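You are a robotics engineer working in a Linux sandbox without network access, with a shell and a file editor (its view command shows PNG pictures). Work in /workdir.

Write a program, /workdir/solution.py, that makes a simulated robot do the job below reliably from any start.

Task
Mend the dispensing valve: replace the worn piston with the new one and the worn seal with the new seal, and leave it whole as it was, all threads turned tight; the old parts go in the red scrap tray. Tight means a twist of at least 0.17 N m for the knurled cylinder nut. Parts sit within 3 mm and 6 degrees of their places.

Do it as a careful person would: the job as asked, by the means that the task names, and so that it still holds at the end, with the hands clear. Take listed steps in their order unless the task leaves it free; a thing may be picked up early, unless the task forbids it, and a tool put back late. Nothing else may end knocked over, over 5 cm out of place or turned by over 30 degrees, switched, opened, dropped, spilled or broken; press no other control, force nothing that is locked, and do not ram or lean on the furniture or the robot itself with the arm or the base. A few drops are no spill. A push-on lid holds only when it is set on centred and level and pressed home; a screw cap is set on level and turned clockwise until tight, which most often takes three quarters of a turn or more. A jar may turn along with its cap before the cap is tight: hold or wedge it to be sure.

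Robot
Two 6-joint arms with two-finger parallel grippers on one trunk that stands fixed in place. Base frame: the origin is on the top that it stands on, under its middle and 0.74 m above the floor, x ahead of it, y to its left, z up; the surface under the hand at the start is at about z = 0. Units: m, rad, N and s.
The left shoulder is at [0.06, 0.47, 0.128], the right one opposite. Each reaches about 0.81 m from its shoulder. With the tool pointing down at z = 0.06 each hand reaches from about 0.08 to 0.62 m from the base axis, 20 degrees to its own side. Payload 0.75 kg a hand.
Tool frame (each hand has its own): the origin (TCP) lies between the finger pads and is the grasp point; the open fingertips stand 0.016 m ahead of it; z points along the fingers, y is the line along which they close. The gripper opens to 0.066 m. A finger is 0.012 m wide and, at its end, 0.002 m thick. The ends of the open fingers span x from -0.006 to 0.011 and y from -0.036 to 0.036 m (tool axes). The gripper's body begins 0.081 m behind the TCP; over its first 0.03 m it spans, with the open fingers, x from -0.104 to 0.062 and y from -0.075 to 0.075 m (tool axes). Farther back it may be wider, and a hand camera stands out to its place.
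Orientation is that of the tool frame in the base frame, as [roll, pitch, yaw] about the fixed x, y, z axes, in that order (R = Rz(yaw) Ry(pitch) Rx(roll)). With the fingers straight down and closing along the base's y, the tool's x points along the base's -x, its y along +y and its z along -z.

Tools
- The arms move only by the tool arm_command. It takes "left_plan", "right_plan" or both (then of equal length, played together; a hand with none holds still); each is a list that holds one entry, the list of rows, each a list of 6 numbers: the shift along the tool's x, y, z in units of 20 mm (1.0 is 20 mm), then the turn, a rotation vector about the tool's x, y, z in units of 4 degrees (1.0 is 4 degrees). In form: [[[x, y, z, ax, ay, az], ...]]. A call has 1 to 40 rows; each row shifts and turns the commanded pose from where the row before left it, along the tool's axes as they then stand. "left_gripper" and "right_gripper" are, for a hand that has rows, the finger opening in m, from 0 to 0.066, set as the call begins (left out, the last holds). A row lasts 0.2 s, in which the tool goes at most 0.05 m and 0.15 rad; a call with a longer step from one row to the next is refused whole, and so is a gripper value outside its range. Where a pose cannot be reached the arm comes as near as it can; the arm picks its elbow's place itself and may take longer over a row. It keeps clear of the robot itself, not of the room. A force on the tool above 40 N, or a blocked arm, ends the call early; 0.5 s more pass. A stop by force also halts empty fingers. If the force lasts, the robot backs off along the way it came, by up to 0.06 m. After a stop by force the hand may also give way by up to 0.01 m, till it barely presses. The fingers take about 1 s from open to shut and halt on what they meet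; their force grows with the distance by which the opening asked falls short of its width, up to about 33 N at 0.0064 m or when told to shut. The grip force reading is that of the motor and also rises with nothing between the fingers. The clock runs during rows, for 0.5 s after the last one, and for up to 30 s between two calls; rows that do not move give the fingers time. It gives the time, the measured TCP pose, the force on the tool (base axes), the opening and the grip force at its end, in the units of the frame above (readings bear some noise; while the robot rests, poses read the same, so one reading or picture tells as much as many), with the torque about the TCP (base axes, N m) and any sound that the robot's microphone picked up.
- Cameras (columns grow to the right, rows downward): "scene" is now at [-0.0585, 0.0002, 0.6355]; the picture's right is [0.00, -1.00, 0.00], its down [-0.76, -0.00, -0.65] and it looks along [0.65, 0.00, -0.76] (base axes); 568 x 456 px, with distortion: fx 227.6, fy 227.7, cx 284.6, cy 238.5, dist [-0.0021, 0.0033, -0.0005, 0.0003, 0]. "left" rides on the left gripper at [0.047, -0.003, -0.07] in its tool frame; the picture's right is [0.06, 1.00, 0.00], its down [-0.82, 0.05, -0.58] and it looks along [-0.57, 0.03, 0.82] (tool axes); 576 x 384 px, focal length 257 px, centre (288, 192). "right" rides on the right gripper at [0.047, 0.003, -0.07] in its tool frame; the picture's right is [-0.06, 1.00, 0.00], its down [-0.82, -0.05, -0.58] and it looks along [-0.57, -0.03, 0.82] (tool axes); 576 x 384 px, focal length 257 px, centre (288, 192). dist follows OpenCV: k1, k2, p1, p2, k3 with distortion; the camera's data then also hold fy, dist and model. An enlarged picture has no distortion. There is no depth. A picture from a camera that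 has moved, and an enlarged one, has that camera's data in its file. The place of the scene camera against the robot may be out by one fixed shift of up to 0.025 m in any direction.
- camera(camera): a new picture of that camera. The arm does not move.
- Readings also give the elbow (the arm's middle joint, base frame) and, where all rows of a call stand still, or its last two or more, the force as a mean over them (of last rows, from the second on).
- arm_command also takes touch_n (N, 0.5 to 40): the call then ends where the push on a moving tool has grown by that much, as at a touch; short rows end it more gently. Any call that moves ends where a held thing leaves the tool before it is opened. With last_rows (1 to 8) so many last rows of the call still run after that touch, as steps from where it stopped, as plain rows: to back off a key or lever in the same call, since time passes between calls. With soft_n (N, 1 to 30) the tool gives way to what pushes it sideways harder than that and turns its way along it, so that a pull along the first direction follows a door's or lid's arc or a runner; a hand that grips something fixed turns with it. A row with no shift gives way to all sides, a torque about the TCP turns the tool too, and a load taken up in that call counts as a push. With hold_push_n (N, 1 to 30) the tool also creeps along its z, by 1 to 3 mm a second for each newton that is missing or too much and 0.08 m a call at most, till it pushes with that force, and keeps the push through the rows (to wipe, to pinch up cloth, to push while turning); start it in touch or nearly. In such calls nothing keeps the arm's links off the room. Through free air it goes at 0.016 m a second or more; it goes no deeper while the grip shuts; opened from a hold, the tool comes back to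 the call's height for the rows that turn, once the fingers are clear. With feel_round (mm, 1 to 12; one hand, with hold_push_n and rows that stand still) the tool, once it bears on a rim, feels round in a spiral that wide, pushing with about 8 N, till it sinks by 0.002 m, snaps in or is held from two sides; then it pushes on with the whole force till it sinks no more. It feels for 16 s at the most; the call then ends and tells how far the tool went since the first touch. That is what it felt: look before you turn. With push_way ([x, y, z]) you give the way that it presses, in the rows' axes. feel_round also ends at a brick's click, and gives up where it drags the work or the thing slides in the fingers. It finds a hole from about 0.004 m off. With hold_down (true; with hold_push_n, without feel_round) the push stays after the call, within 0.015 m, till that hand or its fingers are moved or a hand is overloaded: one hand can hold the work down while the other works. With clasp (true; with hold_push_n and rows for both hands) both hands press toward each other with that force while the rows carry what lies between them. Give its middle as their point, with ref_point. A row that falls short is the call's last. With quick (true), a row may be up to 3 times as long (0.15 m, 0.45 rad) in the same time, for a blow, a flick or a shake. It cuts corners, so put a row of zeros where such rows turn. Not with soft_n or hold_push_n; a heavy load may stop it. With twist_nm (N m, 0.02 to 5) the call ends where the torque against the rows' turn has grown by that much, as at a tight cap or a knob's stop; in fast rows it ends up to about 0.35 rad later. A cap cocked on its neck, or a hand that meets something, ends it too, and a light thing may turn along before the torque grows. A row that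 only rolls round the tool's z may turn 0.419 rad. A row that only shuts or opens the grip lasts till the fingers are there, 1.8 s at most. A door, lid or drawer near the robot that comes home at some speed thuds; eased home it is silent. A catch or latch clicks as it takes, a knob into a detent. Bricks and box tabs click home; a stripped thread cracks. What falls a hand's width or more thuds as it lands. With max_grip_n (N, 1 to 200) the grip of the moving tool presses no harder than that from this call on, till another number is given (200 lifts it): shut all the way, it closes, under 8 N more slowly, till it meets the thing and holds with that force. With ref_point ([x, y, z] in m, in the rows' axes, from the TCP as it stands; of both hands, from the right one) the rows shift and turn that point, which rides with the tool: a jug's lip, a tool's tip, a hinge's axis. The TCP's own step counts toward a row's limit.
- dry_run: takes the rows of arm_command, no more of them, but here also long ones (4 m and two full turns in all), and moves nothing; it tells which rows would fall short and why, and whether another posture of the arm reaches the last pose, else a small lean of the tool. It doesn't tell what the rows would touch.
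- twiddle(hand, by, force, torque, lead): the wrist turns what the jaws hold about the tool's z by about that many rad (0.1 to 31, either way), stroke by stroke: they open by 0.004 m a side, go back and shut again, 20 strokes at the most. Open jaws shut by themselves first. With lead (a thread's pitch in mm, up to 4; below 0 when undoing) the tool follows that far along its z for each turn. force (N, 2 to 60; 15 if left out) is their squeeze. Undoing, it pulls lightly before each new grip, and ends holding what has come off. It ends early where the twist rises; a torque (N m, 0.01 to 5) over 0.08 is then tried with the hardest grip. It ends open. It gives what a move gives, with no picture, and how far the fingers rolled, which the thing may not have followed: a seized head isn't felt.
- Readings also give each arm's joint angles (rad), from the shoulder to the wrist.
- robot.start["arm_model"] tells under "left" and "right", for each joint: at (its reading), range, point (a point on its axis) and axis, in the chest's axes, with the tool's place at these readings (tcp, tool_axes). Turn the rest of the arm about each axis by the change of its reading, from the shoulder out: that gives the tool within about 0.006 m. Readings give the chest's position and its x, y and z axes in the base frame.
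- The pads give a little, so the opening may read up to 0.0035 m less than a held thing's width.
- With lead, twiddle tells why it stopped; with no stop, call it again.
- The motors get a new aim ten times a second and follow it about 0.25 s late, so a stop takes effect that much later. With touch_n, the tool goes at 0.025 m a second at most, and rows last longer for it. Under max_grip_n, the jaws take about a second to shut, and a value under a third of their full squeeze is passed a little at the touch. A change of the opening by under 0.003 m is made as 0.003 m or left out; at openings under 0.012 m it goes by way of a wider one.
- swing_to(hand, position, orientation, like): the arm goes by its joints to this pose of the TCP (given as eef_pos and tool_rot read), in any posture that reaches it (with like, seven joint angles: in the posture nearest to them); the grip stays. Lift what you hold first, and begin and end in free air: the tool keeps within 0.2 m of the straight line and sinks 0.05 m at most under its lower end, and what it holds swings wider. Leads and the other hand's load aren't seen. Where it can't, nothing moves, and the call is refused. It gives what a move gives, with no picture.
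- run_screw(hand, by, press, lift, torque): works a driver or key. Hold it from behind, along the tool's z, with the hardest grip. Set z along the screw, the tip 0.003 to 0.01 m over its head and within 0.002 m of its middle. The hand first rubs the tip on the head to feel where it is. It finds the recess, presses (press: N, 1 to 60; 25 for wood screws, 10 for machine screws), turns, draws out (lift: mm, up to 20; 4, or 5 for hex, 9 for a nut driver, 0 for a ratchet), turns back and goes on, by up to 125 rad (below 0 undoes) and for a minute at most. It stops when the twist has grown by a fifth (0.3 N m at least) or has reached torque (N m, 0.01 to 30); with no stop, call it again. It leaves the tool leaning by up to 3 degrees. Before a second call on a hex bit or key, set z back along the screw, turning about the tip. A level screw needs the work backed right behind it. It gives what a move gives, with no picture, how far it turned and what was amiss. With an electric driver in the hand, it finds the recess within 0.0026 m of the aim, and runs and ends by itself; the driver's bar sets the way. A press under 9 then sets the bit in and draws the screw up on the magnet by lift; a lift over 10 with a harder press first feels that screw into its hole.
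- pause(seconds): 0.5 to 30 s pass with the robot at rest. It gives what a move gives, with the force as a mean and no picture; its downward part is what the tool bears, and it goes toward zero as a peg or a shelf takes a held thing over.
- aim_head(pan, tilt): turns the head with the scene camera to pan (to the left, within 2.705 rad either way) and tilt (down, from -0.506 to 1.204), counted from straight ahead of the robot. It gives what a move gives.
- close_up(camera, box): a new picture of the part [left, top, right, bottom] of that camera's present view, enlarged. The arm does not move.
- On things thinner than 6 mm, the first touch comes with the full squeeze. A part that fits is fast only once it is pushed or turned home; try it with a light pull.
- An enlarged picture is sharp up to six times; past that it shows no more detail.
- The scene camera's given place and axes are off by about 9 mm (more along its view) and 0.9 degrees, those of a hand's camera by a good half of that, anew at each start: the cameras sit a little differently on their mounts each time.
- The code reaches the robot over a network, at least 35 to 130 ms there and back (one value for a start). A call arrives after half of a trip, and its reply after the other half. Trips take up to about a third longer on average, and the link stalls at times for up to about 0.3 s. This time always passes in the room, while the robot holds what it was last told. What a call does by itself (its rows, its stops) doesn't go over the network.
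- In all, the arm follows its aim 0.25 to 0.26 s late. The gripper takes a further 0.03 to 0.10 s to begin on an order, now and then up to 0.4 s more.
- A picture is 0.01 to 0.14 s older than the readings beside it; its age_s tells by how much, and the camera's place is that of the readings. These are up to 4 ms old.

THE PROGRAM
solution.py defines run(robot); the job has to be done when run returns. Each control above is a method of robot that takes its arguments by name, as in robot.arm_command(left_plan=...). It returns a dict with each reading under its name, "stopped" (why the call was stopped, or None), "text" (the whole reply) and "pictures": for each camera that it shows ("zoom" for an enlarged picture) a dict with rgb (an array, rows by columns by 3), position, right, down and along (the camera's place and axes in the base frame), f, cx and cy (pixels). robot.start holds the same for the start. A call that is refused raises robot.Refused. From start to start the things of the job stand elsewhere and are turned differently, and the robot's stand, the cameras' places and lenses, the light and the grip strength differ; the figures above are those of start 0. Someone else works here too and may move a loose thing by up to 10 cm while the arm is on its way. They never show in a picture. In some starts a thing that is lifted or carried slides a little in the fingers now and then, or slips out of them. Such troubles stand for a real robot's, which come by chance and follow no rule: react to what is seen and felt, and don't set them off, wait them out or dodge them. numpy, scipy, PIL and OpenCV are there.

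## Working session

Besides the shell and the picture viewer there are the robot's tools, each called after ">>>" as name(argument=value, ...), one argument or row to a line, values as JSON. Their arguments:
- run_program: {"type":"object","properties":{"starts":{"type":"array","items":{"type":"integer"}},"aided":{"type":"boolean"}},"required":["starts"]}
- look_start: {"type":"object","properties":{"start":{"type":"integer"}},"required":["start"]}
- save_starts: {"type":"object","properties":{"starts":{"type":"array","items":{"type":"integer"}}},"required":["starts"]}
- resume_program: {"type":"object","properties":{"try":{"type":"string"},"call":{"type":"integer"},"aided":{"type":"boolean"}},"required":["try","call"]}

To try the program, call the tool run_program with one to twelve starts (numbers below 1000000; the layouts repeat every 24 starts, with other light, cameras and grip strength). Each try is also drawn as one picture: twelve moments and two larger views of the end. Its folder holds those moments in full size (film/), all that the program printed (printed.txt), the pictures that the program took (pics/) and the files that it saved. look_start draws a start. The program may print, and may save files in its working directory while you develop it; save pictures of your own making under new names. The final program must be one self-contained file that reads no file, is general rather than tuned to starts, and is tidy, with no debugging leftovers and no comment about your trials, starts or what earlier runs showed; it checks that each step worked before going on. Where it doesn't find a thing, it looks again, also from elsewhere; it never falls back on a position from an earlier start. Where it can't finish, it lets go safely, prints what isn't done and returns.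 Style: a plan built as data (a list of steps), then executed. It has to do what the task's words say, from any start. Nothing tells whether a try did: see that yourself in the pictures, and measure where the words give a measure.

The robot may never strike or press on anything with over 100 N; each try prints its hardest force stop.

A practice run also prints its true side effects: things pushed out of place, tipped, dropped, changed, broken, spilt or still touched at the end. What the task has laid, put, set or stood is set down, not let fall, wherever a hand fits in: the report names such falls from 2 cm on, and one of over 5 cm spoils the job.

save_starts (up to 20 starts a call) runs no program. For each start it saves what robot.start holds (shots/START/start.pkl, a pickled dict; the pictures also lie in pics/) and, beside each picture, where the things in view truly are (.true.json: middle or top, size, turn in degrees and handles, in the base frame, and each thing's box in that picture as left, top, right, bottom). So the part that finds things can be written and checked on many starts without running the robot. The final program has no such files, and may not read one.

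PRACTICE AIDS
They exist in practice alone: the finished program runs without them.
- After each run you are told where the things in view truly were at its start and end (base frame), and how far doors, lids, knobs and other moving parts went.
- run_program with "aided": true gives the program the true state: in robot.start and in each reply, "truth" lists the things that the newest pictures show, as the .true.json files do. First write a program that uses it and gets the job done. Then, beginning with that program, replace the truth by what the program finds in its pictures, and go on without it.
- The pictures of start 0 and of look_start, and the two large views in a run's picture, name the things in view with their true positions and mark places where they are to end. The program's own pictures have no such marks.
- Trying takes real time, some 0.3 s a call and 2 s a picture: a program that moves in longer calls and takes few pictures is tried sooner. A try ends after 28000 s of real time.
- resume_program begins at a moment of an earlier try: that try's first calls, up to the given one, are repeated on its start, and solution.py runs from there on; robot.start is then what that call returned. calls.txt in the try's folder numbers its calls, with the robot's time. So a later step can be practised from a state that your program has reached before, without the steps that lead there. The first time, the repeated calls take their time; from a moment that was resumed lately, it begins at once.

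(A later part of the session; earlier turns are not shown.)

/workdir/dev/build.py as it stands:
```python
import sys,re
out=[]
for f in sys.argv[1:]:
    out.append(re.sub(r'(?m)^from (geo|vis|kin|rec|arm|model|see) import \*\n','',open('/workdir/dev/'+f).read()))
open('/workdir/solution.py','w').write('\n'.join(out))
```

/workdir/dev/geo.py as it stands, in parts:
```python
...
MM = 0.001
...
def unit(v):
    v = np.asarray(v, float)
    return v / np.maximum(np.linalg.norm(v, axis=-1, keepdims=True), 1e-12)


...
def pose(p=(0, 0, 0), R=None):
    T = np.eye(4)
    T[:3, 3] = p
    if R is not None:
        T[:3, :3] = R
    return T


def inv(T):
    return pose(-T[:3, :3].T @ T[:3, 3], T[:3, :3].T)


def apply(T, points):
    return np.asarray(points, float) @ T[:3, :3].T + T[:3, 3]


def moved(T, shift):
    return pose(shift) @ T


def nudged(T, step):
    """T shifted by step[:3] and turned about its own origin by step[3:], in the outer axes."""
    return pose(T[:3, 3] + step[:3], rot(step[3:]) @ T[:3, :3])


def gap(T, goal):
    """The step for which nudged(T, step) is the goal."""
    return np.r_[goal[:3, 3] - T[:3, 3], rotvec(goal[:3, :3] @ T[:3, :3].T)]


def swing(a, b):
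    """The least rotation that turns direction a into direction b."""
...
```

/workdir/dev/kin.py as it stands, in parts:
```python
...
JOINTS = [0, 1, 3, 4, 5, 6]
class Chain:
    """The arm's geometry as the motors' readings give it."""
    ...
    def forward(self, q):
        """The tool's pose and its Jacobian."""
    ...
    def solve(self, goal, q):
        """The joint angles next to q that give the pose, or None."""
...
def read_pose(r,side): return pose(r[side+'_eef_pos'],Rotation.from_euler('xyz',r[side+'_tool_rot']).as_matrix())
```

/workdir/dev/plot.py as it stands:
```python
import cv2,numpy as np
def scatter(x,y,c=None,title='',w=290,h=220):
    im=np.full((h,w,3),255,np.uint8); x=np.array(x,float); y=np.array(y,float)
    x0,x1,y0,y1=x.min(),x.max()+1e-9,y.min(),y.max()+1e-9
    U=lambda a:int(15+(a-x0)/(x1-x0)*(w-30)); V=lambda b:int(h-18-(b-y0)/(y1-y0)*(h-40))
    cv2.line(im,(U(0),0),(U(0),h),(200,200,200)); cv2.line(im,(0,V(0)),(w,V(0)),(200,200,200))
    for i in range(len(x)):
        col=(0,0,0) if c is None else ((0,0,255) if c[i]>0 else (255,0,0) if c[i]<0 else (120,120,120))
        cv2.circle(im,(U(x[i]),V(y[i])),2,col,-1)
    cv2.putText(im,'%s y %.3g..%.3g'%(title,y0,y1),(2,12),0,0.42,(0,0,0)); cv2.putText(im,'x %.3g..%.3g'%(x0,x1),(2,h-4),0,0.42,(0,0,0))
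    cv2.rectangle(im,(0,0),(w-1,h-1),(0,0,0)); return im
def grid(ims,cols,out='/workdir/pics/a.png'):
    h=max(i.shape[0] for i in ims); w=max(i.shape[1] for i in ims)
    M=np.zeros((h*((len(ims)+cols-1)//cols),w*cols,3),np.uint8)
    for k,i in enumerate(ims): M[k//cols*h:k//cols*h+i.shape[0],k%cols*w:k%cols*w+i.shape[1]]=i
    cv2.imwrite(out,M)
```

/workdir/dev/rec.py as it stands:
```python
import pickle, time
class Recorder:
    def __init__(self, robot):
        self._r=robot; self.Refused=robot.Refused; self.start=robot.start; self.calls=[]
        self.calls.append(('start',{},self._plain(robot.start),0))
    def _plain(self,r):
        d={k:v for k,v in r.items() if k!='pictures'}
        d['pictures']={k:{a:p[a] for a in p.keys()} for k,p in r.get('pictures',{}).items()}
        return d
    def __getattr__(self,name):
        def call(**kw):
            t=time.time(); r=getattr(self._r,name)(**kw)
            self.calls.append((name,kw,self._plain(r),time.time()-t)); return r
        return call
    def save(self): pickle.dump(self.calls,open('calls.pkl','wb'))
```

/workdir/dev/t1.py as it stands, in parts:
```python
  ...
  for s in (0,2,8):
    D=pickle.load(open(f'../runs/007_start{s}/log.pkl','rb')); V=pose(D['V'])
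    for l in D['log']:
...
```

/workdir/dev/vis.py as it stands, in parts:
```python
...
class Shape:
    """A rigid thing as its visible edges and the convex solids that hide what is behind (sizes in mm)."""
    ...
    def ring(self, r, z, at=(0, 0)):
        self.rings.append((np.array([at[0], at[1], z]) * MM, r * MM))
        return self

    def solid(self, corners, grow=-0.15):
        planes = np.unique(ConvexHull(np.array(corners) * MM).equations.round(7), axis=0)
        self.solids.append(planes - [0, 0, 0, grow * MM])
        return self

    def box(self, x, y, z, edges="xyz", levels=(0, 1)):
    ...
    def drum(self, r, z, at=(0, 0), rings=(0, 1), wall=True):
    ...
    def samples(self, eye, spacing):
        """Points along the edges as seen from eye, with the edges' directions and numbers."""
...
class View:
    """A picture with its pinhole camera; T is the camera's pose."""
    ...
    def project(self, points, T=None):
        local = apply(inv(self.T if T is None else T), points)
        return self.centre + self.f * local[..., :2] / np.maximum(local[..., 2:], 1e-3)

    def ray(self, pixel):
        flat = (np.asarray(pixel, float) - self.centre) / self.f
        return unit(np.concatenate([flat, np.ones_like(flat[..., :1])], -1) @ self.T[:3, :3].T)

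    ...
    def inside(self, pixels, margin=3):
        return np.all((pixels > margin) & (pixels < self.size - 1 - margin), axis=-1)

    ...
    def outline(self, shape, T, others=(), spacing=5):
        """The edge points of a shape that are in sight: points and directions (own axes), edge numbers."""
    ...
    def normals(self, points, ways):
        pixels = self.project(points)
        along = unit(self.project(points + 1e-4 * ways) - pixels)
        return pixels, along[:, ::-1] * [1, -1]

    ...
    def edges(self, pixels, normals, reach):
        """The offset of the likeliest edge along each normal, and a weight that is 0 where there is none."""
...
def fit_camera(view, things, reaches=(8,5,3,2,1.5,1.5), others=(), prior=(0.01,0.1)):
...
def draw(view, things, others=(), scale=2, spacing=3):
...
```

View /workdir/pics/a.png

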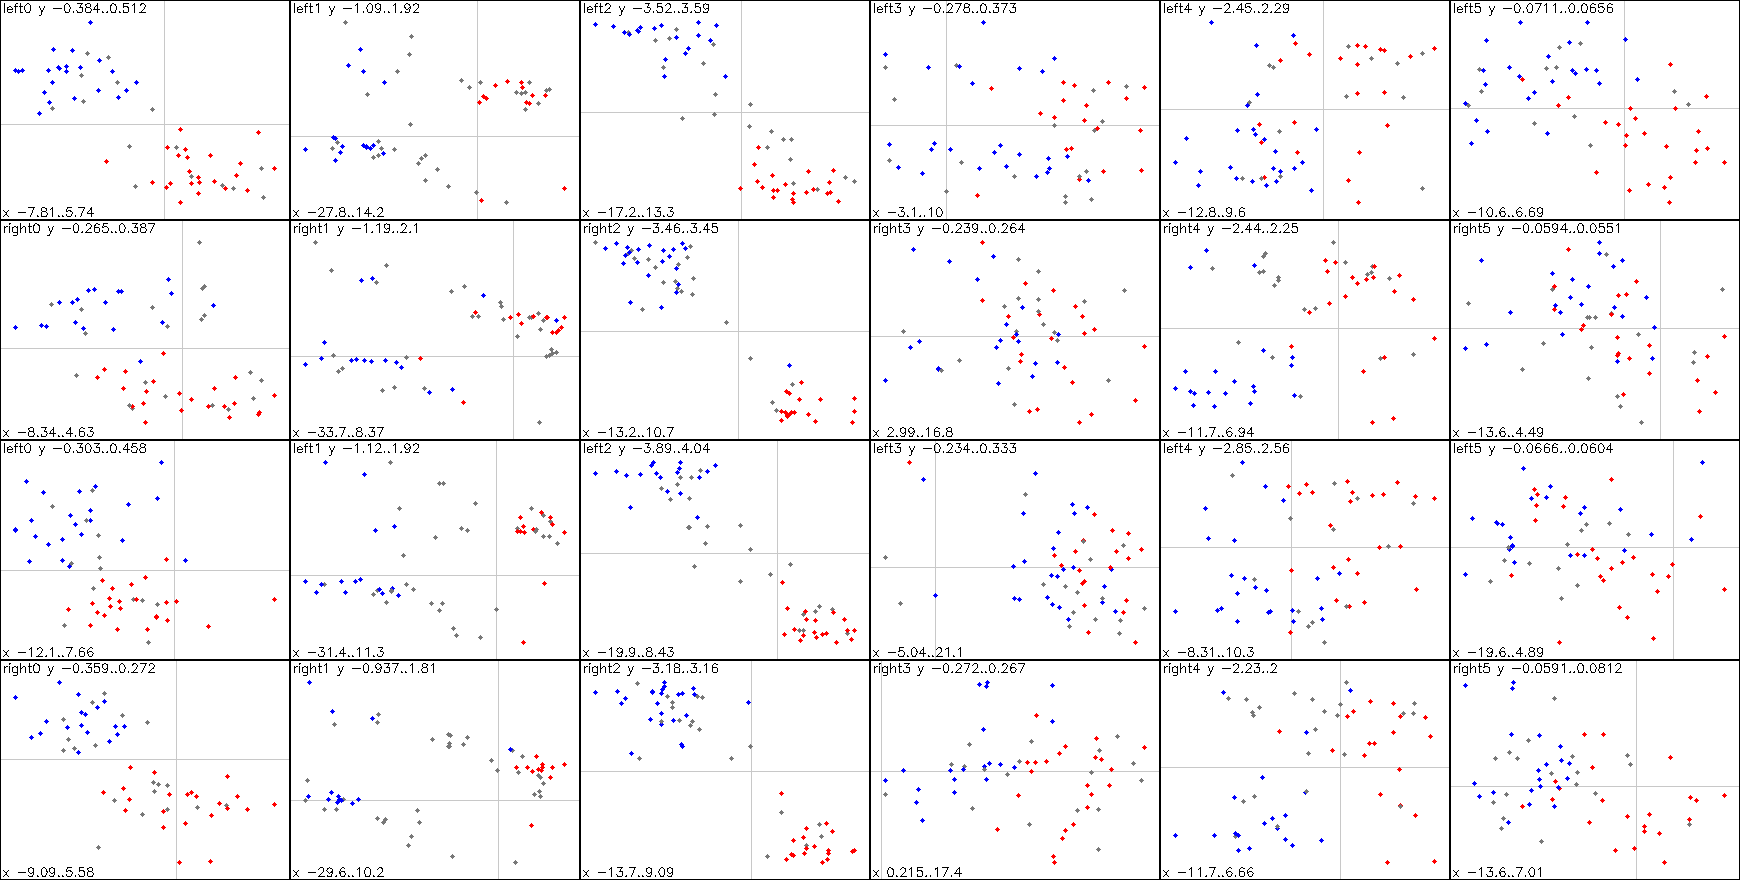

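```bash
cd /workdir/dev; cat > t3.py <<'EOF'
from kin import *
import pickle,sys,glob
np.set_printoptions(precision=1,suppress=True,linewidth=200)
C=pickle.load(open('../runs/008_start8/calls.pkl','rb')); side='left'
ch=Chain(C[0][2],side); qp=None
for n,kw,r,dt in C[1:32]+C[-5:]:
    qj=np.array(r[side+'_joint angles'])[JOINTS]
    T=read_pose(r,side); q=ch.solve(T,qj); qc=ch.solve(r['cmd'][side],qj)
    if qp is not None: print('dq',np.array2string((q-qp)*1000,formatter={'all':lambda x:'%5.0f'%x}),'e',np.array2string((qc-q)*1000,formatter={'all':lambda x:'%5.1f'%x}),'ej',np.array2string((qc-qj)*1000,formatter={'all':lambda x:'%5.1f'%x}))
    qp=q
EOF
python3 t3.py
```

```text
dq [  -64     1     7    70   -14   -50] e [ -8.0 -20.2   4.0  14.9   0.1  -8.4] ej [ -7.6 -20.9   5.1  15.2   0.8  -7.5]
dq [   -0    -1     1     0    -0    -0] e [ -7.8 -19.5   2.8  14.9   0.5  -8.2] ej [ -7.6 -19.9   3.1  15.2   0.8  -7.5]
dq [   72     1    -4   -73    10    52] e [ -0.5   8.9 -10.8   9.0   1.5  -3.7] ej [  0.3   8.2 -10.2   9.7   0.4  -3.8]
dq [   99    -2     2    14   -14   110] e [ -4.9   0.0   1.4  18.9  -5.9  -6.8] ej [ -5.2  -1.2   2.1  17.6  -6.8  -7.5]
dq [  -77     9   -16   -27     9   -93] e [-11.0   4.4  -7.6  14.0  -0.2 -14.1] ej [-11.5   4.6  -6.6  13.4   0.4 -14.0]
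dq [  -87     2    -1    65     7  -102] e [ -9.6 -17.1   6.0  14.1   4.2 -14.9] ej [ -9.9 -16.9   5.6  14.3   4.6 -14.1]
dq [   55    -2    12   -41   -18    67] e [ -6.2  -6.5   6.1  12.5  -3.3  -4.8] ej [ -7.7  -6.6   6.9  13.1  -2.5  -4.5]
dq [   -1     1     2    -1    -1    -1] e [ -5.6  -7.1   4.1  13.1  -2.6  -4.2] ej [ -5.7  -6.6   3.9  13.1  -2.5  -4.5]
dq [   36    -1     2   -49    45   -16] e [ -4.9 -28.2   7.7  11.8  -0.1 -15.1] ej [ -5.4 -27.5   7.6  11.6   1.0 -15.6]
dq [  -40     0    -1    44   -30    19] e [ -5.8   3.4 -11.6  11.9  -0.5  -0.0] ej [ -5.8   3.3 -11.1  12.9  -1.3  -1.1]
dq [   30    -2    47   -35   -66    75] e [ -0.6  -2.6   1.1   8.4   3.4  -0.4] ej [  1.0  -3.4   2.0   9.1   2.1  -2.0]
dq [  -24     5   -56    26    55   -54] e [ -8.5   9.2 -13.7  14.5   7.6 -13.4] ej [ -9.2  10.5 -14.4  13.9   8.2 -14.6]
dq [  -37   151   -92    72    49  -101] e [ -5.9   7.4 -10.5  14.7   4.0  -8.4] ej [ -6.7   7.3 -10.8  14.7   4.3  -8.8]
dq [    0     1    -2    -1     1     0] e [ -6.2   6.6  -8.4  15.6   3.1  -8.7] ej [ -4.7   7.3  -8.8  14.7   4.3  -8.8]
dq [   41  -136    94   -62   -47    81] e [ -4.2 -29.5   8.1  12.2  -3.8  -6.5] ej [ -3.7 -30.8  10.7  12.3  -5.6  -7.0]
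dq [   -0    20   -41    -7    32   -47] e [ -5.6   3.9  -6.7  12.8   1.1  -5.0] ej [ -5.5   3.6  -5.6  12.6   0.8  -4.8]
dq [    2   -16    56     9   -39    56] e [ -3.1 -25.4   2.9  15.4   2.2  -4.3] ej [ -2.7 -25.6   3.8  15.2   2.1  -3.7]
dq [   19    -3    -2    -9    13    29] e [ -3.2 -28.0  -7.6  11.9   3.0  -1.9] ej [ -4.6 -28.0  -8.5  12.5   4.2  -2.9]
dq [  -14    -1   -24    -8    21   -33] e [ -6.4   5.7 -14.9  10.0  10.3  -8.7] ej [ -6.2   4.6 -13.8  10.1  10.0  -9.3]
dq [   -1     1    -2     1     2     1] e [ -5.7   4.6 -12.6   9.0   8.7 -10.0] ej [ -6.2   4.6 -11.8  10.1  10.0  -9.3]
dq [  -19    62   -88    99   -23    -7] e [ -7.2   8.9 -13.5  15.0  -3.5  -4.6] ej [ -7.9   8.9 -14.0  15.5  -2.6  -4.3]
dq [   28   -50    97  -107     0    24] e [ -0.6 -28.7   6.4   7.8   2.4  -1.8] ej [ -1.0 -28.3   4.9   7.8   3.3  -1.3]
dq [   11   -15    18    -1   -17    51] e [ -5.9 -24.7   2.5  18.5   0.2  -7.1] ej [ -5.2 -23.5   1.5  17.9   1.3  -5.1]
dq [   -3    -0    -7     9    17   -64] e [-10.6 -17.4 -16.0  15.9   7.8 -11.9] ej [-10.3 -16.5 -16.7  16.0   9.4 -13.0]
dq [  -81     1   -16   124    10   -89] e [ -9.9  -9.3 -10.5  15.0   2.8 -11.6] ej [-10.6  -9.4 -10.3  14.9   3.7 -10.4]
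dq [   -1    -1    -1     1    -0    -1] e [ -9.2  -8.7  -9.6  14.3   3.0 -10.8] ej [-10.6  -9.4 -10.3  14.9   3.7 -10.4]
dq [   65    -2     1  -118   -13    97] e [ -4.1 -15.2  -4.0  11.7   1.9  -5.1] ej [ -2.9 -15.7  -3.8  11.2   2.0  -3.5]
dq [  109  -206   563     1  -343   811] e [ -1.3 -23.1   8.4  16.1  -5.0  -5.8] ej [ -1.3 -23.6   7.3  16.5  -4.2  -8.2]
dq [    7    31   -40    36    11   -45] e [ -5.3   6.2 -10.6  20.1   4.4 -16.1] ej [ -5.0   6.9 -10.1  19.5   4.6 -16.6]
dq [    1    -0    -1    -1    -0     1] e [ -6.1   6.4  -9.4  21.1   4.7 -17.2] ej [ -5.0   4.9  -8.1  19.5   4.6 -16.6]
dq [ -154   -27  -238   -17   252  -605] e [ -1.0   3.5 -17.5  -2.6   6.6  -2.1] ej [ -1.6   3.4 -17.6  -2.1   7.7  -2.3]
dq [   74    20     4    -0   -41    82] e [  7.7   4.4   0.5  -3.5  -4.1   4.9] ej [  6.9   3.8  -0.1  -3.4  -4.2   5.5]
dq [  -54    28   -70     0    80   -55] e [  0.9   4.6 -19.9  -5.0   8.8   2.7] ej [  0.4   5.6 -20.7  -4.6   7.7   1.7]
dq [  -39   -30    92    -7   -51   -38] e [ -1.2 -31.4   4.9  -1.2  -8.3   1.8] ej [ -0.8 -31.9   4.7  -2.8  -9.2   2.6]
dq [   38    19   -69   -12    24    25] e [  2.6   4.0 -16.4   0.0   0.6   2.6] ej [  3.2   3.3 -15.5  -0.6   0.9   3.7]
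```

```bash
cd /workdir/dev
cat > t4.py <<'EOF'
from vis import *
from plot import *
import pickle
np.set_printoptions(precision=2,suppress=True,linewidth=200)
CAM=pose([0.047,-0.003,-0.07],Rotation.from_matrix(np.c_[[0.0594,0.9982,0],np.cross([-0.5739,0.0348,0.8182],[0.0594,0.9982,0]),[-0.5739,0.0348,0.8182]]).as_matrix())
def lines(P,w):
    out=[]
    for s in (-1,1):
        f=lambda x,y,z:np.array([x*MM,s*(w/2+y*MM),z*MM])
        out+=[(f(6,P[0],16),f(P[1],P[0],P[2])),(f(P[1],P[0],P[2]),f(P[3],P[4],-20)),(f(P[5],P[6],14),f(P[7],P[8],-5))]
    return out
P=np.array([0,-6,16,-12,0,6,1.5,11,13.])
data={}
for s in (0,2,8):
    L=[l for l in pickle.load(open(f'../runs/007_start{s}/log.pkl','rb'))['log'] if l['tag'] in('fing','fingz') and l['w']>0.005]
    data[s]=[(View(l['pic'],CAM.copy()),l['w']) for l in L]
    T=np.array([gap(View(L[0]['pic']).T,View(l['pic']).T) for l in L]); print('pic pose steadiness',T.std(0)*1000)
X={s:np.zeros(6) for s in data}
# coarse by tips
for s in data:
    v,w=data[s][0]; m=(v.rgb.max(2)<75).astype(np.uint8); m[:110]=0
    m=cv2.morphologyEx(m,cv2.MORPH_OPEN,np.ones((3,3),np.uint8))
    n,lab=cv2.connectedComponents(m); tips=[]
    for seed in ((215,5),(250,570)):
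        ys,xs=np.nonzero(lab==lab[seed]); k=np.argmin(ys-0.3*xs*(1 if seed[1]<100 else -1)); tips.append([xs[k],ys[k]])
    f=lambda x:np.r_[(v.project(np.array([[.006,-w/2,.016],[.006,w/2,.016]]),nudged(CAM,np.r_[x,0,0,0]))-tips).ravel(),x*10]
    X[s][:3]=least_squares(f,np.zeros(3)).x; print(s,tips,X[s]*1000)
t=np.linspace(0.1,0.9,14)[:,None]
def pts(P,w):
    Ls=lines(P,w); return np.vstack([a+(b-a)*t for a,b in Ls]),np.vstack([np.tile(unit(b-a),(len(t),1)) for a,b in Ls])
for reach in (14,10,8,5,3,2,1.5,1.5):
    obs=[]
    for s in data:
        for v,w in data[s]:
            v.T=nudged(CAM,X[s]); p,d=pts(P,w); px,n=v.normals(p,d); off,wt=v.edges(px,n,reach*v.f/257); wt=wt*v.inside(px)*(wt>0.99)
            obs.append((s,v,w,px+off[:,None]*n,n,wt))
    def res(x):
        r=[]; Xs={s:x[9+6*i:15+6*i]*MM for i,s in enumerate(data)}
        for s,v,w,tg,n,wt in obs: r.append(np.sum((v.project(pts(x[:9],w)[0],nudged(CAM,Xs[s]))-tg)*n,1)*wt*(257/v.f)**0.5/0.2)
        return np.concatenate(r+[x[9:]/np.tile([4,4,4,6,6,6],3),[(x[2]-16)/0.02,(x[1]+6)/3]])
    o=least_squares(res,np.r_[P,np.concatenate([X[s]/MM for s in data])],loss='soft_l1',f_scale=reach)
    P=o.x[:9]; X={s:o.x[9+6*i:15+6*i]*MM for i,s in enumerate(data)}
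print(P,np.std(o.fun)*0.2); print(np.array(list(X.values()))*1000); print(np.sqrt(np.diag(np.linalg.inv(o.jac.T@o.jac))))
ims=[]
for s in data:
    for v,w in [data[s][0],data[s][5]]:
        v.T=nudged(CAM,X[s]); sh=Shape(); sh.lines=lines(P,w); ims.append(draw(v,[(sh,np.eye(4))],scale=1))
grid(ims,3)
EOF
python3 t4.py
```

```text
pic pose steadiness [0.14 0.19 0.69 2.1  0.52 0.2 ]
pic pose steadiness [0.23 0.14 0.78 2.64 1.13 0.42]
pic pose steadiness [0.26 0.05 0.55 2.72 1.2  0.47]
0 [[np.int64(204), np.int64(136)], [np.int64(390), np.int64(148)]] [-3.3  -3.06  1.47  0.    0.    0.  ]
2 [[np.int64(203), np.int64(135)], [np.int64(409), np.int64(116)]] [-11.19  -5.21   6.18   0.     0.     0.  ]
8 [[np.int64(186), np.int64(138)], [np.int64(361), np.int64(147)]] [-0.21  5.44 -3.81  0.    0.    0.  ]
[ -0.11  -3.53  16.01 -16.32   3.5    6.77   2.74  10.58  11.16] 0.18008077018636895
[[ -2.76  -4.4    0.76  -5.3    0.15  -7.17]
 [ -2.77  -1.57  -0.56   3.01  -5.45  11.51]
 [  0.67   3.97  -4.04 -14.68  -5.69   1.8 ]]
[0.01 2.1  0.02 2.09 0.02 2.1  0.11 2.09 0.1  2.09 0.05 0.15 0.45 3.44 0.37 2.09 0.05 0.15 0.46 3.48 0.38 2.09 0.06 0.16 0.5  3.49 0.41]
```

View /workdir/pics/a.png

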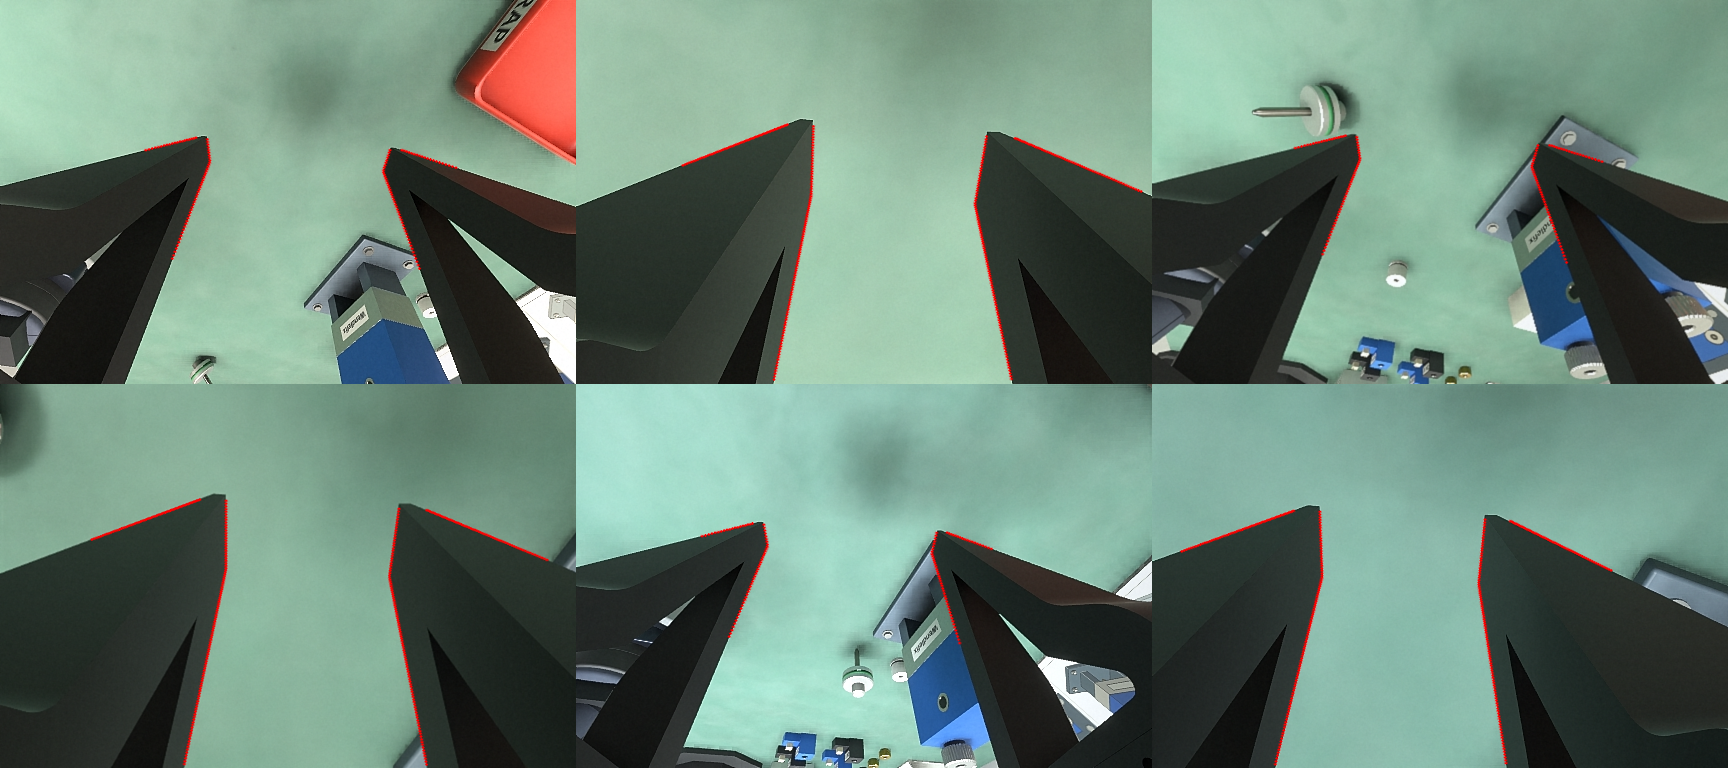

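```bash
cd /workdir/dev; cat > bundle.py <<'EOF'
from vis import *
from scipy.sparse import lil_matrix
def bundle(views, build, dims, free, reaches=(4,3,2,1.5,1.5), others=lambda v:[], camprior=(0.02,0.2), dprior=2.0):
    """views: list of View in model frame with .state; build(dims,state)->[(Shape,T)]"""
    dims=dict(dims); d0=dict(dims)
    for reach in reaches:
        n=len(free); H=np.zeros((n,n)); g=np.zeros(n); keepv=[]
        cache={}
        for v in views:
            key=repr(v.state)
            if key not in cache: cache[key]=(build(dims,v.state),[build({**dims,k:dims[k]+0.01},v.state) for k in free])
            things,pert=cache[key]
            P,W,DP=[],[],[]
            for i,(sh,T) in enumerate(things):
                eye=apply(inv(T),v.T[:3,3]); sp=4*np.linalg.norm(eye-sh.middle())/v.f
                p,w,num=v.outline(sh,T,[t for j,t in enumerate(things) if j!=i]+others(v),4)
                if not len(p): continue
                P.append(apply(T,p)); W.append(w@T[:3,:3].T); D=[]
                pa,wa,na=sh.samples(eye,sp)
                idx=np.array([np.argmin(np.abs(pa-x).sum(1)+(na!=m)) for x,m in zip(p,num)])
                for th in pert:
                    s2,T2=th[i]; pb,_,nb=s2.samples(apply(inv(T2),v.T[:3,3]),sp)
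                    if len(pb)==len(pa): dd=(apply(T2,pb[idx])-apply(T,p))/0.01
                    else: dd=np.zeros_like(p)
                    dd[np.linalg.norm(dd,axis=1)>0.005]=0
                    D.append(dd)
                DP.append(np.stack(D,1))
            P,W,DP=np.vstack(P),np.vstack(W),np.vstack(DP)
            px,nn=v.normals(P,W); rr=reach*max(1,v.f/500)
            off,wt=v.edges(px,nn,rr); r=-off
            w=wt/(1+(r/(rr/4))**2)
            Jc=np.stack([np.sum((v.project(P,nudged(v.T,np.eye(6)[k]*1e-6))-px)*nn,1)/1e-6 for k in range(6)],1)
            Jd=np.stack([np.sum((v.project(P+DP[:,k]*0.001)-px)*nn,1)/0.001 for k in range(n)],1)
            A=Jc.T@(w[:,None]*Jc)+np.diag(1/np.repeat(camprior,3)**2); B=Jc.T@(w[:,None]*Jd); a=Jc.T@(w*r)
            Ai=np.linalg.inv(A)
            H+=Jd.T@(w[:,None]*Jd)-B.T@Ai@B; g+=Jd.T@(w*r)-B.T@Ai@a
            keepv.append((Ai,B,a)); v.score=np.mean((np.abs(r)<0.7*max(1,v.f/500))&(wt>0)); v.cov=Ai
        H+=np.eye(n)/dprior**2; g+=np.array([dims[k]-d0[k] for k in free])/dprior**2
        dx=-np.linalg.solve(H,g)
        for k,x in zip(free,dx): dims[k]+=x
        for v,(Ai,B,a) in zip(views,keepv): v.T=nudged(v.T,-Ai@(a+B@dx))
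    sd=np.sqrt(np.diag(np.linalg.inv(H)))
    print(' '.join('%s=%.2f(%.2f)'%(k,dims[k],s) for k,s in zip(free,sd)))
    return dims
def loadpic(f):
    import json
    p=json.load(open(f[:-4]+'.json')); p['rgb']=cv2.imread(f)[:,:,::-1].copy(); return p
EOF
cat > t5.py <<'EOF'
from bundle import *
from plot import *
from t1 import blue
import pickle
np.set_printoptions(precision=2,suppress=True,linewidth=200)
dims=dict(px=40,py=66,pz=6,bx=28,by=54,br=6,bz=7,z0=44,lx=17,ly0=24,ly1=37,nr=10,nh=3.5,nw=10.4,nz=128,hx=100,hy=-135,hw=30,hz=38,hr=3,ox=24,oy=38)
def build(d,state):
    s=Shape().box((-24,24),(-38,38),(72,124)).box((-d['ox'],d['ox']),(-d['oy'],d['oy']),(d['z0'],72),levels=(0,))
    s.box((-d['px'],d['px']),(-d['py'],d['py']),(0,d['pz']),edges='xy',levels=(1,))
    for k in (-1,1):
        s.drum(d['nw'],(d['nz'],137.3),(0,29*k),rings=()).ring(d['nh'],138,(0,29*k)).ring(d['nr'],138,(0,29*k))
        s.box((-d['lx'],d['lx']),(k*d['ly0'],k*d['ly1']),(d['pz'],d['z0']),levels=(0,))
        for j in (-1,1): s.ring(d['br'],d['bz'],(j*d['bx'],k*d['by']))
    h=Shape().box((-d['hw'],d['hw']),(-d['hw'],d['hw']),(0,d['hz']),levels=(1,)).ring(d['hr'],d['hz'])
    return [(s,np.eye(4)),(h,pose([d['hx']*MM,d['hy']*MM,0]))]
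def fingers(w):
    s=Shape()
    for k in (-1,1):
        s.solid([(x,k*(w*500+y),z) for x,y,z in [(7.5,-1,17),(-5.5,-1,17),(7.5,3,17),(-5.5,3,17),(-18,2,-20),(14,-1,-20),(14,22,-20),(-18,22,-20),(-30,2,-60),(20,-1,-60),(20,40,-60),(-30,40,-60)]],0.5)
    return s
from t4b import CAM,XC
if __name__=='__main__':
    views=[]
    for s in (0,2,8):
        D=pickle.load(open(f'cal{s}.pkl','rb')); V=pose(D['V'])
        good=[l for l in D['log'] if 'T' in l and l['score']>0.85]
        dR=np.median([gap(l['T0'],l['T'])[3:] for l in good],0)
        for l in D['log']:
            if not l['tag'].startswith('valve'): continue
            v=View(l['pic']); v.T0=v.T.copy(); v.T=inv(V)@nudged(v.T@inv(CAM)@nudged(CAM,XC[s]),np.r_[0,0,0,dR]); v.state=0; v.l=l; v.s=s; v.V=V
            v.oth=lambda v=v,s=s:[(fingers(0.066),v.T@inv(nudged(CAM,XC[s])))]
            T1=v.T.copy(); best=(-1,None)
            for dx in (0,-4,4):
              for dy in (0,-4,4):
                v.T=moved(T1,[dx*MM,dy*MM,0]); k=v.f/257
                q=fit_camera(v,build(dims,0),np.array([8,6,4,3,2])*k**0.7,v.oth(),prior=(0.003,0.01))
                if q[0]>best[0]: best=(q[0],v.T.copy())
            v.T=best[1]; views.append(v)
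    v=View(loadpic('../runs/004_start0/pics/002_zoom.png')); v.T=moved(v.T,[-0.3,-0.05,0]); v.state=0; v.oth=lambda:[]; v.s=-1
    fit_camera(v,build(dims,0),(30,20,15,10,8,6,4,3,2)); views.append(v)
    free=[k for k in dims]
    dims=bundle(views,build,dims,free,(6,5,4,4,3,3,2,2,1.5,1.5),others=lambda v:v.oth())
    print(np.array([v.score for v in views]))
    pickle.dump([dict(s=v.s,T=v.V@v.T,T0=v.T0,cov=v.cov,score=v.score,f=v.f,l={k:x for k,x in v.l.items() if k!='pic'}) for v in views[:-1]],open('poses.pkl','wb'))
    grid([draw(v,build(dims,0),v.oth(),1)[:384] for v in [views[-1]]+views[3:70:8]][:9],3)
EOF
cat > t4b.py <<'EOF'
from vis import *
CAM=pose([0.047,-0.003,-0.07],Rotation.from_matrix(np.c_[[0.0594,0.9982,0],np.cross([-0.5739,0.0348,0.8182],[0.0594,0.9982,0]),[-0.5739,0.0348,0.8182]]).as_matrix())
XC={0:np.array([-2.76,-4.4,0.76,-5.3,0.15,-7.17])*MM,2:np.array([-2.77,-1.57,-0.56,3.01,-5.45,11.51])*MM,8:np.array([0.67,3.97,-4.04,-14.68,-5.69,1.8])*MM}
EOF
time python3 t5.py
```

```text
px=39.16(0.04) py=65.46(0.07) pz=5.71(0.25) bx=27.06(0.05) by=54.29(0.07) br=6.10(0.03) bz=8.21(0.27) z0=48.82(0.27) lx=20.09(0.15) ly0=31.83(0.18) ly1=32.52(0.21) nr=10.24(0.01) nh=3.73(0.01) nw=10.08(0.02) nz=128.00(2.00) hx=100.83(0.15) hy=-135.87(0.17) hw=30.33(0.04) hz=36.75(0.29) hr=3.40(0.05) ox=24.11(0.04) oy=37.84(0.12)
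[0.94 0.7  0.9  0.84 0.91 0.88 0.88 0.97 0.89 0.82 0.92 0.92 0.88 0.8  0.92 0.86 0.89 0.89 0.94 0.93 0.96 0.81 0.89 0.92 0.94 0.88 0.83 0.92 0.95 0.97 0.9  0.88 0.96 0.81 0.97 0.96 0.9  0.83 0.93
 0.92 0.98 0.89 0.88 0.99 0.97 0.94 0.93 0.77 0.91 0.85 0.89 0.93 0.92 0.88 0.89 0.89 0.96 0.8  0.96 0.97 0.94 0.83 0.52 0.93 0.98 0.87 0.89 0.99 0.98 0.66 0.83 0.5  0.53]
real	0m43.868s
user	0m43.700s
sys	0m0.328s
```

View /workdir/pics/a.png

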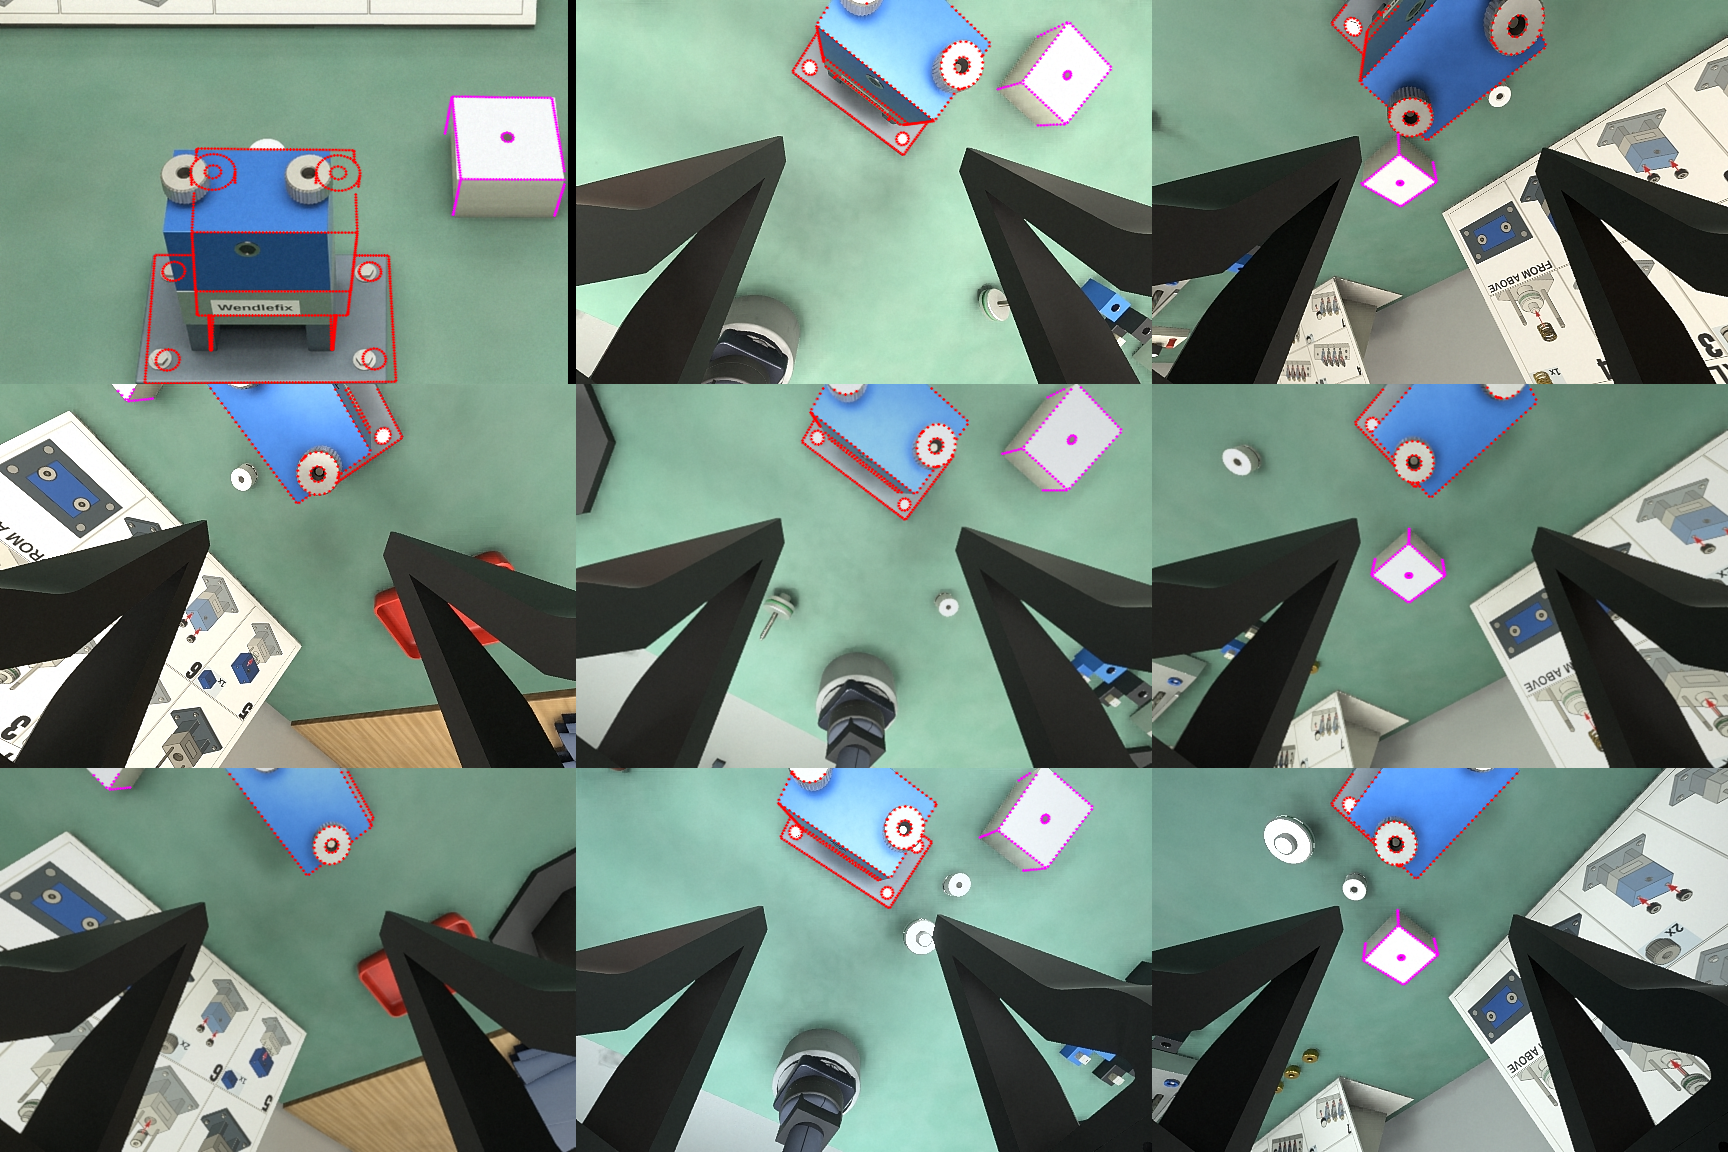

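```bash
cd /workdir/dev; cat >> vis.py <<'EOF'

def best_shift(view, pixels, normals, reach):
    """The shift in the picture, within the reach, that lays the most edge points on edges that run their way."""
    scale = min(1.0, 16 / reach)
    small = cv2.GaussianBlur(cv2.resize(view.smooth, None, fx=scale, fy=scale, interpolation=cv2.INTER_AREA), (0, 0), 0.6)
    gx, gy = (cv2.Sobel(small, cv2.CV_32F, *order) / 8 for order in ((1, 0), (0, 1)))
    xx, xy, yy = (gx * gx).sum(2), (gx * gy).sum(2), (gy * gy).sum(2)
    r = int(np.ceil(reach * scale))
    norm = xx + yy + 25
    fields = np.pad(np.stack([(xx - yy) / norm, 2 * xy / norm]), ((0, 0), (r + 1, r + 1), (r + 1, r + 1)))
    total = np.zeros((2 * r + 1, 2 * r + 1))
    for (u, v), (a, b) in zip(np.rint((pixels + 0.5) * scale + 0.5).astype(int), normals):
        patch = fields[:, v:v + 2 * r + 1, u:u + 2 * r + 1]
        total += np.maximum(patch[0] * (a * a - b * b) + patch[1] * 2 * a * b, 0) ** 2
    row, column = np.unravel_index(total.argmax(), total.shape)
    return np.array([column - r, row - r]) / scale, total.max() / len(pixels)
def snap_camera(view,things,reach,others=()):
    P,W=[],[]
    for i,(shape,T) in enumerate(things):
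        p,w,_=view.outline(shape,T,[t for j,t in enumerate(things) if j!=i]+list(others))
        P.append(apply(T,p)); W.append(w@T[:3,:3].T)
    px,n=view.normals(np.vstack(P),np.vstack(W))
    d,sc=best_shift(view,px,n,reach); c=px.mean(0)
    view.T=pose(view.T[:3,3],swing(view.ray(c+d),view.ray(c))@view.T[:3,:3])
    return sc
EOF
python3 - <<'EOF'
s=open('/workdir/dev/t5.py').read()
s=s.replace("ox=24,oy=38)","ox=24,oy=38,cx=24,cy=38,cz=124,nt=138,ny=29)").replace("Shape().box((-24,24),(-38,38),(72,124))","Shape().box((-d['cx'],d['cx']),(-d['cy'],d['cy']),(72,d['cz']))")
s=s.replace("ring(d['nh'],138,(0,29*k)).ring(d['nr'],138,(0,29*k))","ring(d['nh'],d['nt'],(0,d['ny']*k)).ring(d['nr'],d['nt'],(0,d['ny']*k))")
s=s.replace("fit_camera(v,build(dims,0),(30,20,15,10,8,6,4,3,2))","snap_camera(v,build(dims,0),60); fit_camera(v,build(dims,0),(8,6,4,3,2),prior=(0.005,0.02))")
s=s.replace("free=[k for k in dims]","free=[k for k in dims if k not in('hx','hy','hz','nz')]")
s=s.replace("for dx in (0,-4,4):","for dx in (0,):").replace("for dy in (0,-4,4):","for dy in (0,):").replace("k=v.f/257\n","k=v.f/257; snap_camera(v,build(dims,0),20*k,v.oth())\n")
s=s.replace("px=40,py=66,pz=6,bx=28,by=54,br=6,bz=7,z0=44,lx=17,ly0=24,ly1=37,nr=10,nh=3.5","px=39,py=65,pz=6,bx=27,by=54,br=6,bz=8,z0=42,lx=17,ly0=23,ly1=37,nr=10.2,nh=3.7")
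s=s.replace("[:9],3)","[:3],3)").replace("[:384]","[:453]")
open('/workdir/dev/t5.py','w').write(s)
EOF
python3 t5.py
cat > t6.py <<'EOF'
from kin import *
from t4b import CAM,XC
import pickle,sys
np.set_printoptions(precision=2,suppress=True,linewidth=200)
P=pickle.load(open('poses.pkl','rb'))
for s in (0,2,8):
    st=pickle.load(open(f'../shots/{s}/start.pkl','rb')); ch=Chain(st,'left')
    O=[p for p in P if p['s']==s and p['score']>0.8]
    nom=[inv(pose(p['l']['p'],p['l']['R']))@p['T0'] for p in O]; CN=nudged(CAM,np.mean([gap(CAM,n) for n in nom],0))
    print('nominal',gap(CAM,CN)*1000, np.std([gap(CAM,n) for n in nom],0)*1000)
    for p in O:
        p['q']=ch.solve(p['T0']@inv(CN),p['l']['q'][JOINTS]); qc=ch.solve(pose(p['l']['cp'],p['l']['cR']),p['q'])
        p['e']=qc-p['q'] if s else 0*p['q']; p['L']=np.linalg.cholesky(np.linalg.inv(p['cov']*0.3**2+np.diag([1e-4]*3+[5e-4]*3)**2)).T
    for mode in ('const','offsets','offsets+sag','offsets+sag+lash'):
        def pred(x,p):
            q=p['q'].copy()
            if mode!='const': q+=x[12:18]*MM
            if 'sag' in mode:
                J=ch.forward(q)[1]; q+=x[18:24]*MM*(J[2]+0.1*np.cross(J[3:].T,-ch.forward(q)[0][:3,2])[:,2])/0.3
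            if 'lash' in mode: q+=x[24:30]*np.clip(p['e'],-0.01,0.01)*100*MM
            T=ch.forward(q)[0]@nudged(CAM,x[:6]*MM)
            return nudged(T,x[6:12]*MM) if mode=='const' else T
        def res(x): return np.concatenate([p['L']@gap(p['T'],pred(x,p)) for p in O]+[(x[:6]-XC[s]/MM)/[5,.2,.3,1,5,1],x[6:]/50])
        o=least_squares(res,np.zeros(30),loss='soft_l1'); x=o.x
        E=np.array([gap(p['T']@pose([0,0,0.1]),pred(x,p)@pose([0,0,0.1])) for p in O])*1000
        print(s,mode,'cost %.0f'%o.cost,len(O),'rms',E.std(0),'\n    cam',x[:6]-XC[s]/MM,'off',x[12:18],'sag',x[18:24],'lash',x[24:])
EOF
python3 t6.py
```

```text
px=39.10(0.03) py=65.22(0.05) pz=6.45(0.18) bx=27.00(0.04) by=54.05(0.06) br=6.06(0.03) bz=9.09(0.19) z0=39.31(0.22) lx=20.92(0.09) ly0=24.23(0.14) ly1=38.03(0.09) nr=10.22(0.01) nh=3.78(0.01) nw=10.06(0.02) hw=30.07(0.02) hr=3.37(0.05) ox=23.68(0.05) oy=38.15(0.08) cx=23.84(0.02) cy=38.00(0.03) cz=124.03(0.12) nt=138.10(0.12) ny=29.02(0.02)
[0.97 0.95 0.95 0.9  0.91 0.91 0.83 0.98 0.88 0.82 0.91 0.94 0.89 0.85 0.93 0.9  0.9  0.92 0.91 0.94 0.98 0.83 0.92 0.89 0.95 0.96 0.87 0.93 0.97 0.97 0.87 0.87 0.96 0.94 0.97 0.95 0.91 0.9  0.94
 0.9  0.94 0.93 0.87 0.96 0.93 0.91 0.9  0.82 0.94 0.9  0.94 0.94 0.93 0.92 0.9  0.94 0.53 0.6  0.98 0.98 0.94 0.86 0.94 0.94 0.97 0.95 0.88 0.99 0.98 0.95 0.86 0.9  0.96]
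nominal [ 0.2   0.09  0.21  0.14 -0.06 -0.39] [0.34 0.36 0.25 1.49 1.63 0.66]Traceback (most recent call last):
  File "/workdir/dev/t6.py", line 12, in <module>
    p['q']=ch.solve(p['T0']@inv(CN),p['l']['q'][JOINTS]); qc=ch.solve(pose(p['l']['cp'],p['l']['cR']),p['q'])
                                                             ~~~~~~~~^^^^^^^^^^^^^^^^^^^^^^^^^^^^^^^^^^^^^^^^
  File "/workdir/dev/kin.py", line 29, in solve
    T, J = self.forward(q)
           ~~~~~~~~~~~~^^^
  File "/workdir/dev/kin.py", line 18, in forward
    for axis, point, turn in zip(self.axes, self.points, q - self.rest):
                                                         ~~^~~~~~~~~~~
TypeError: unsupported operand type(s) for -: 'NoneType' and 'float'
```

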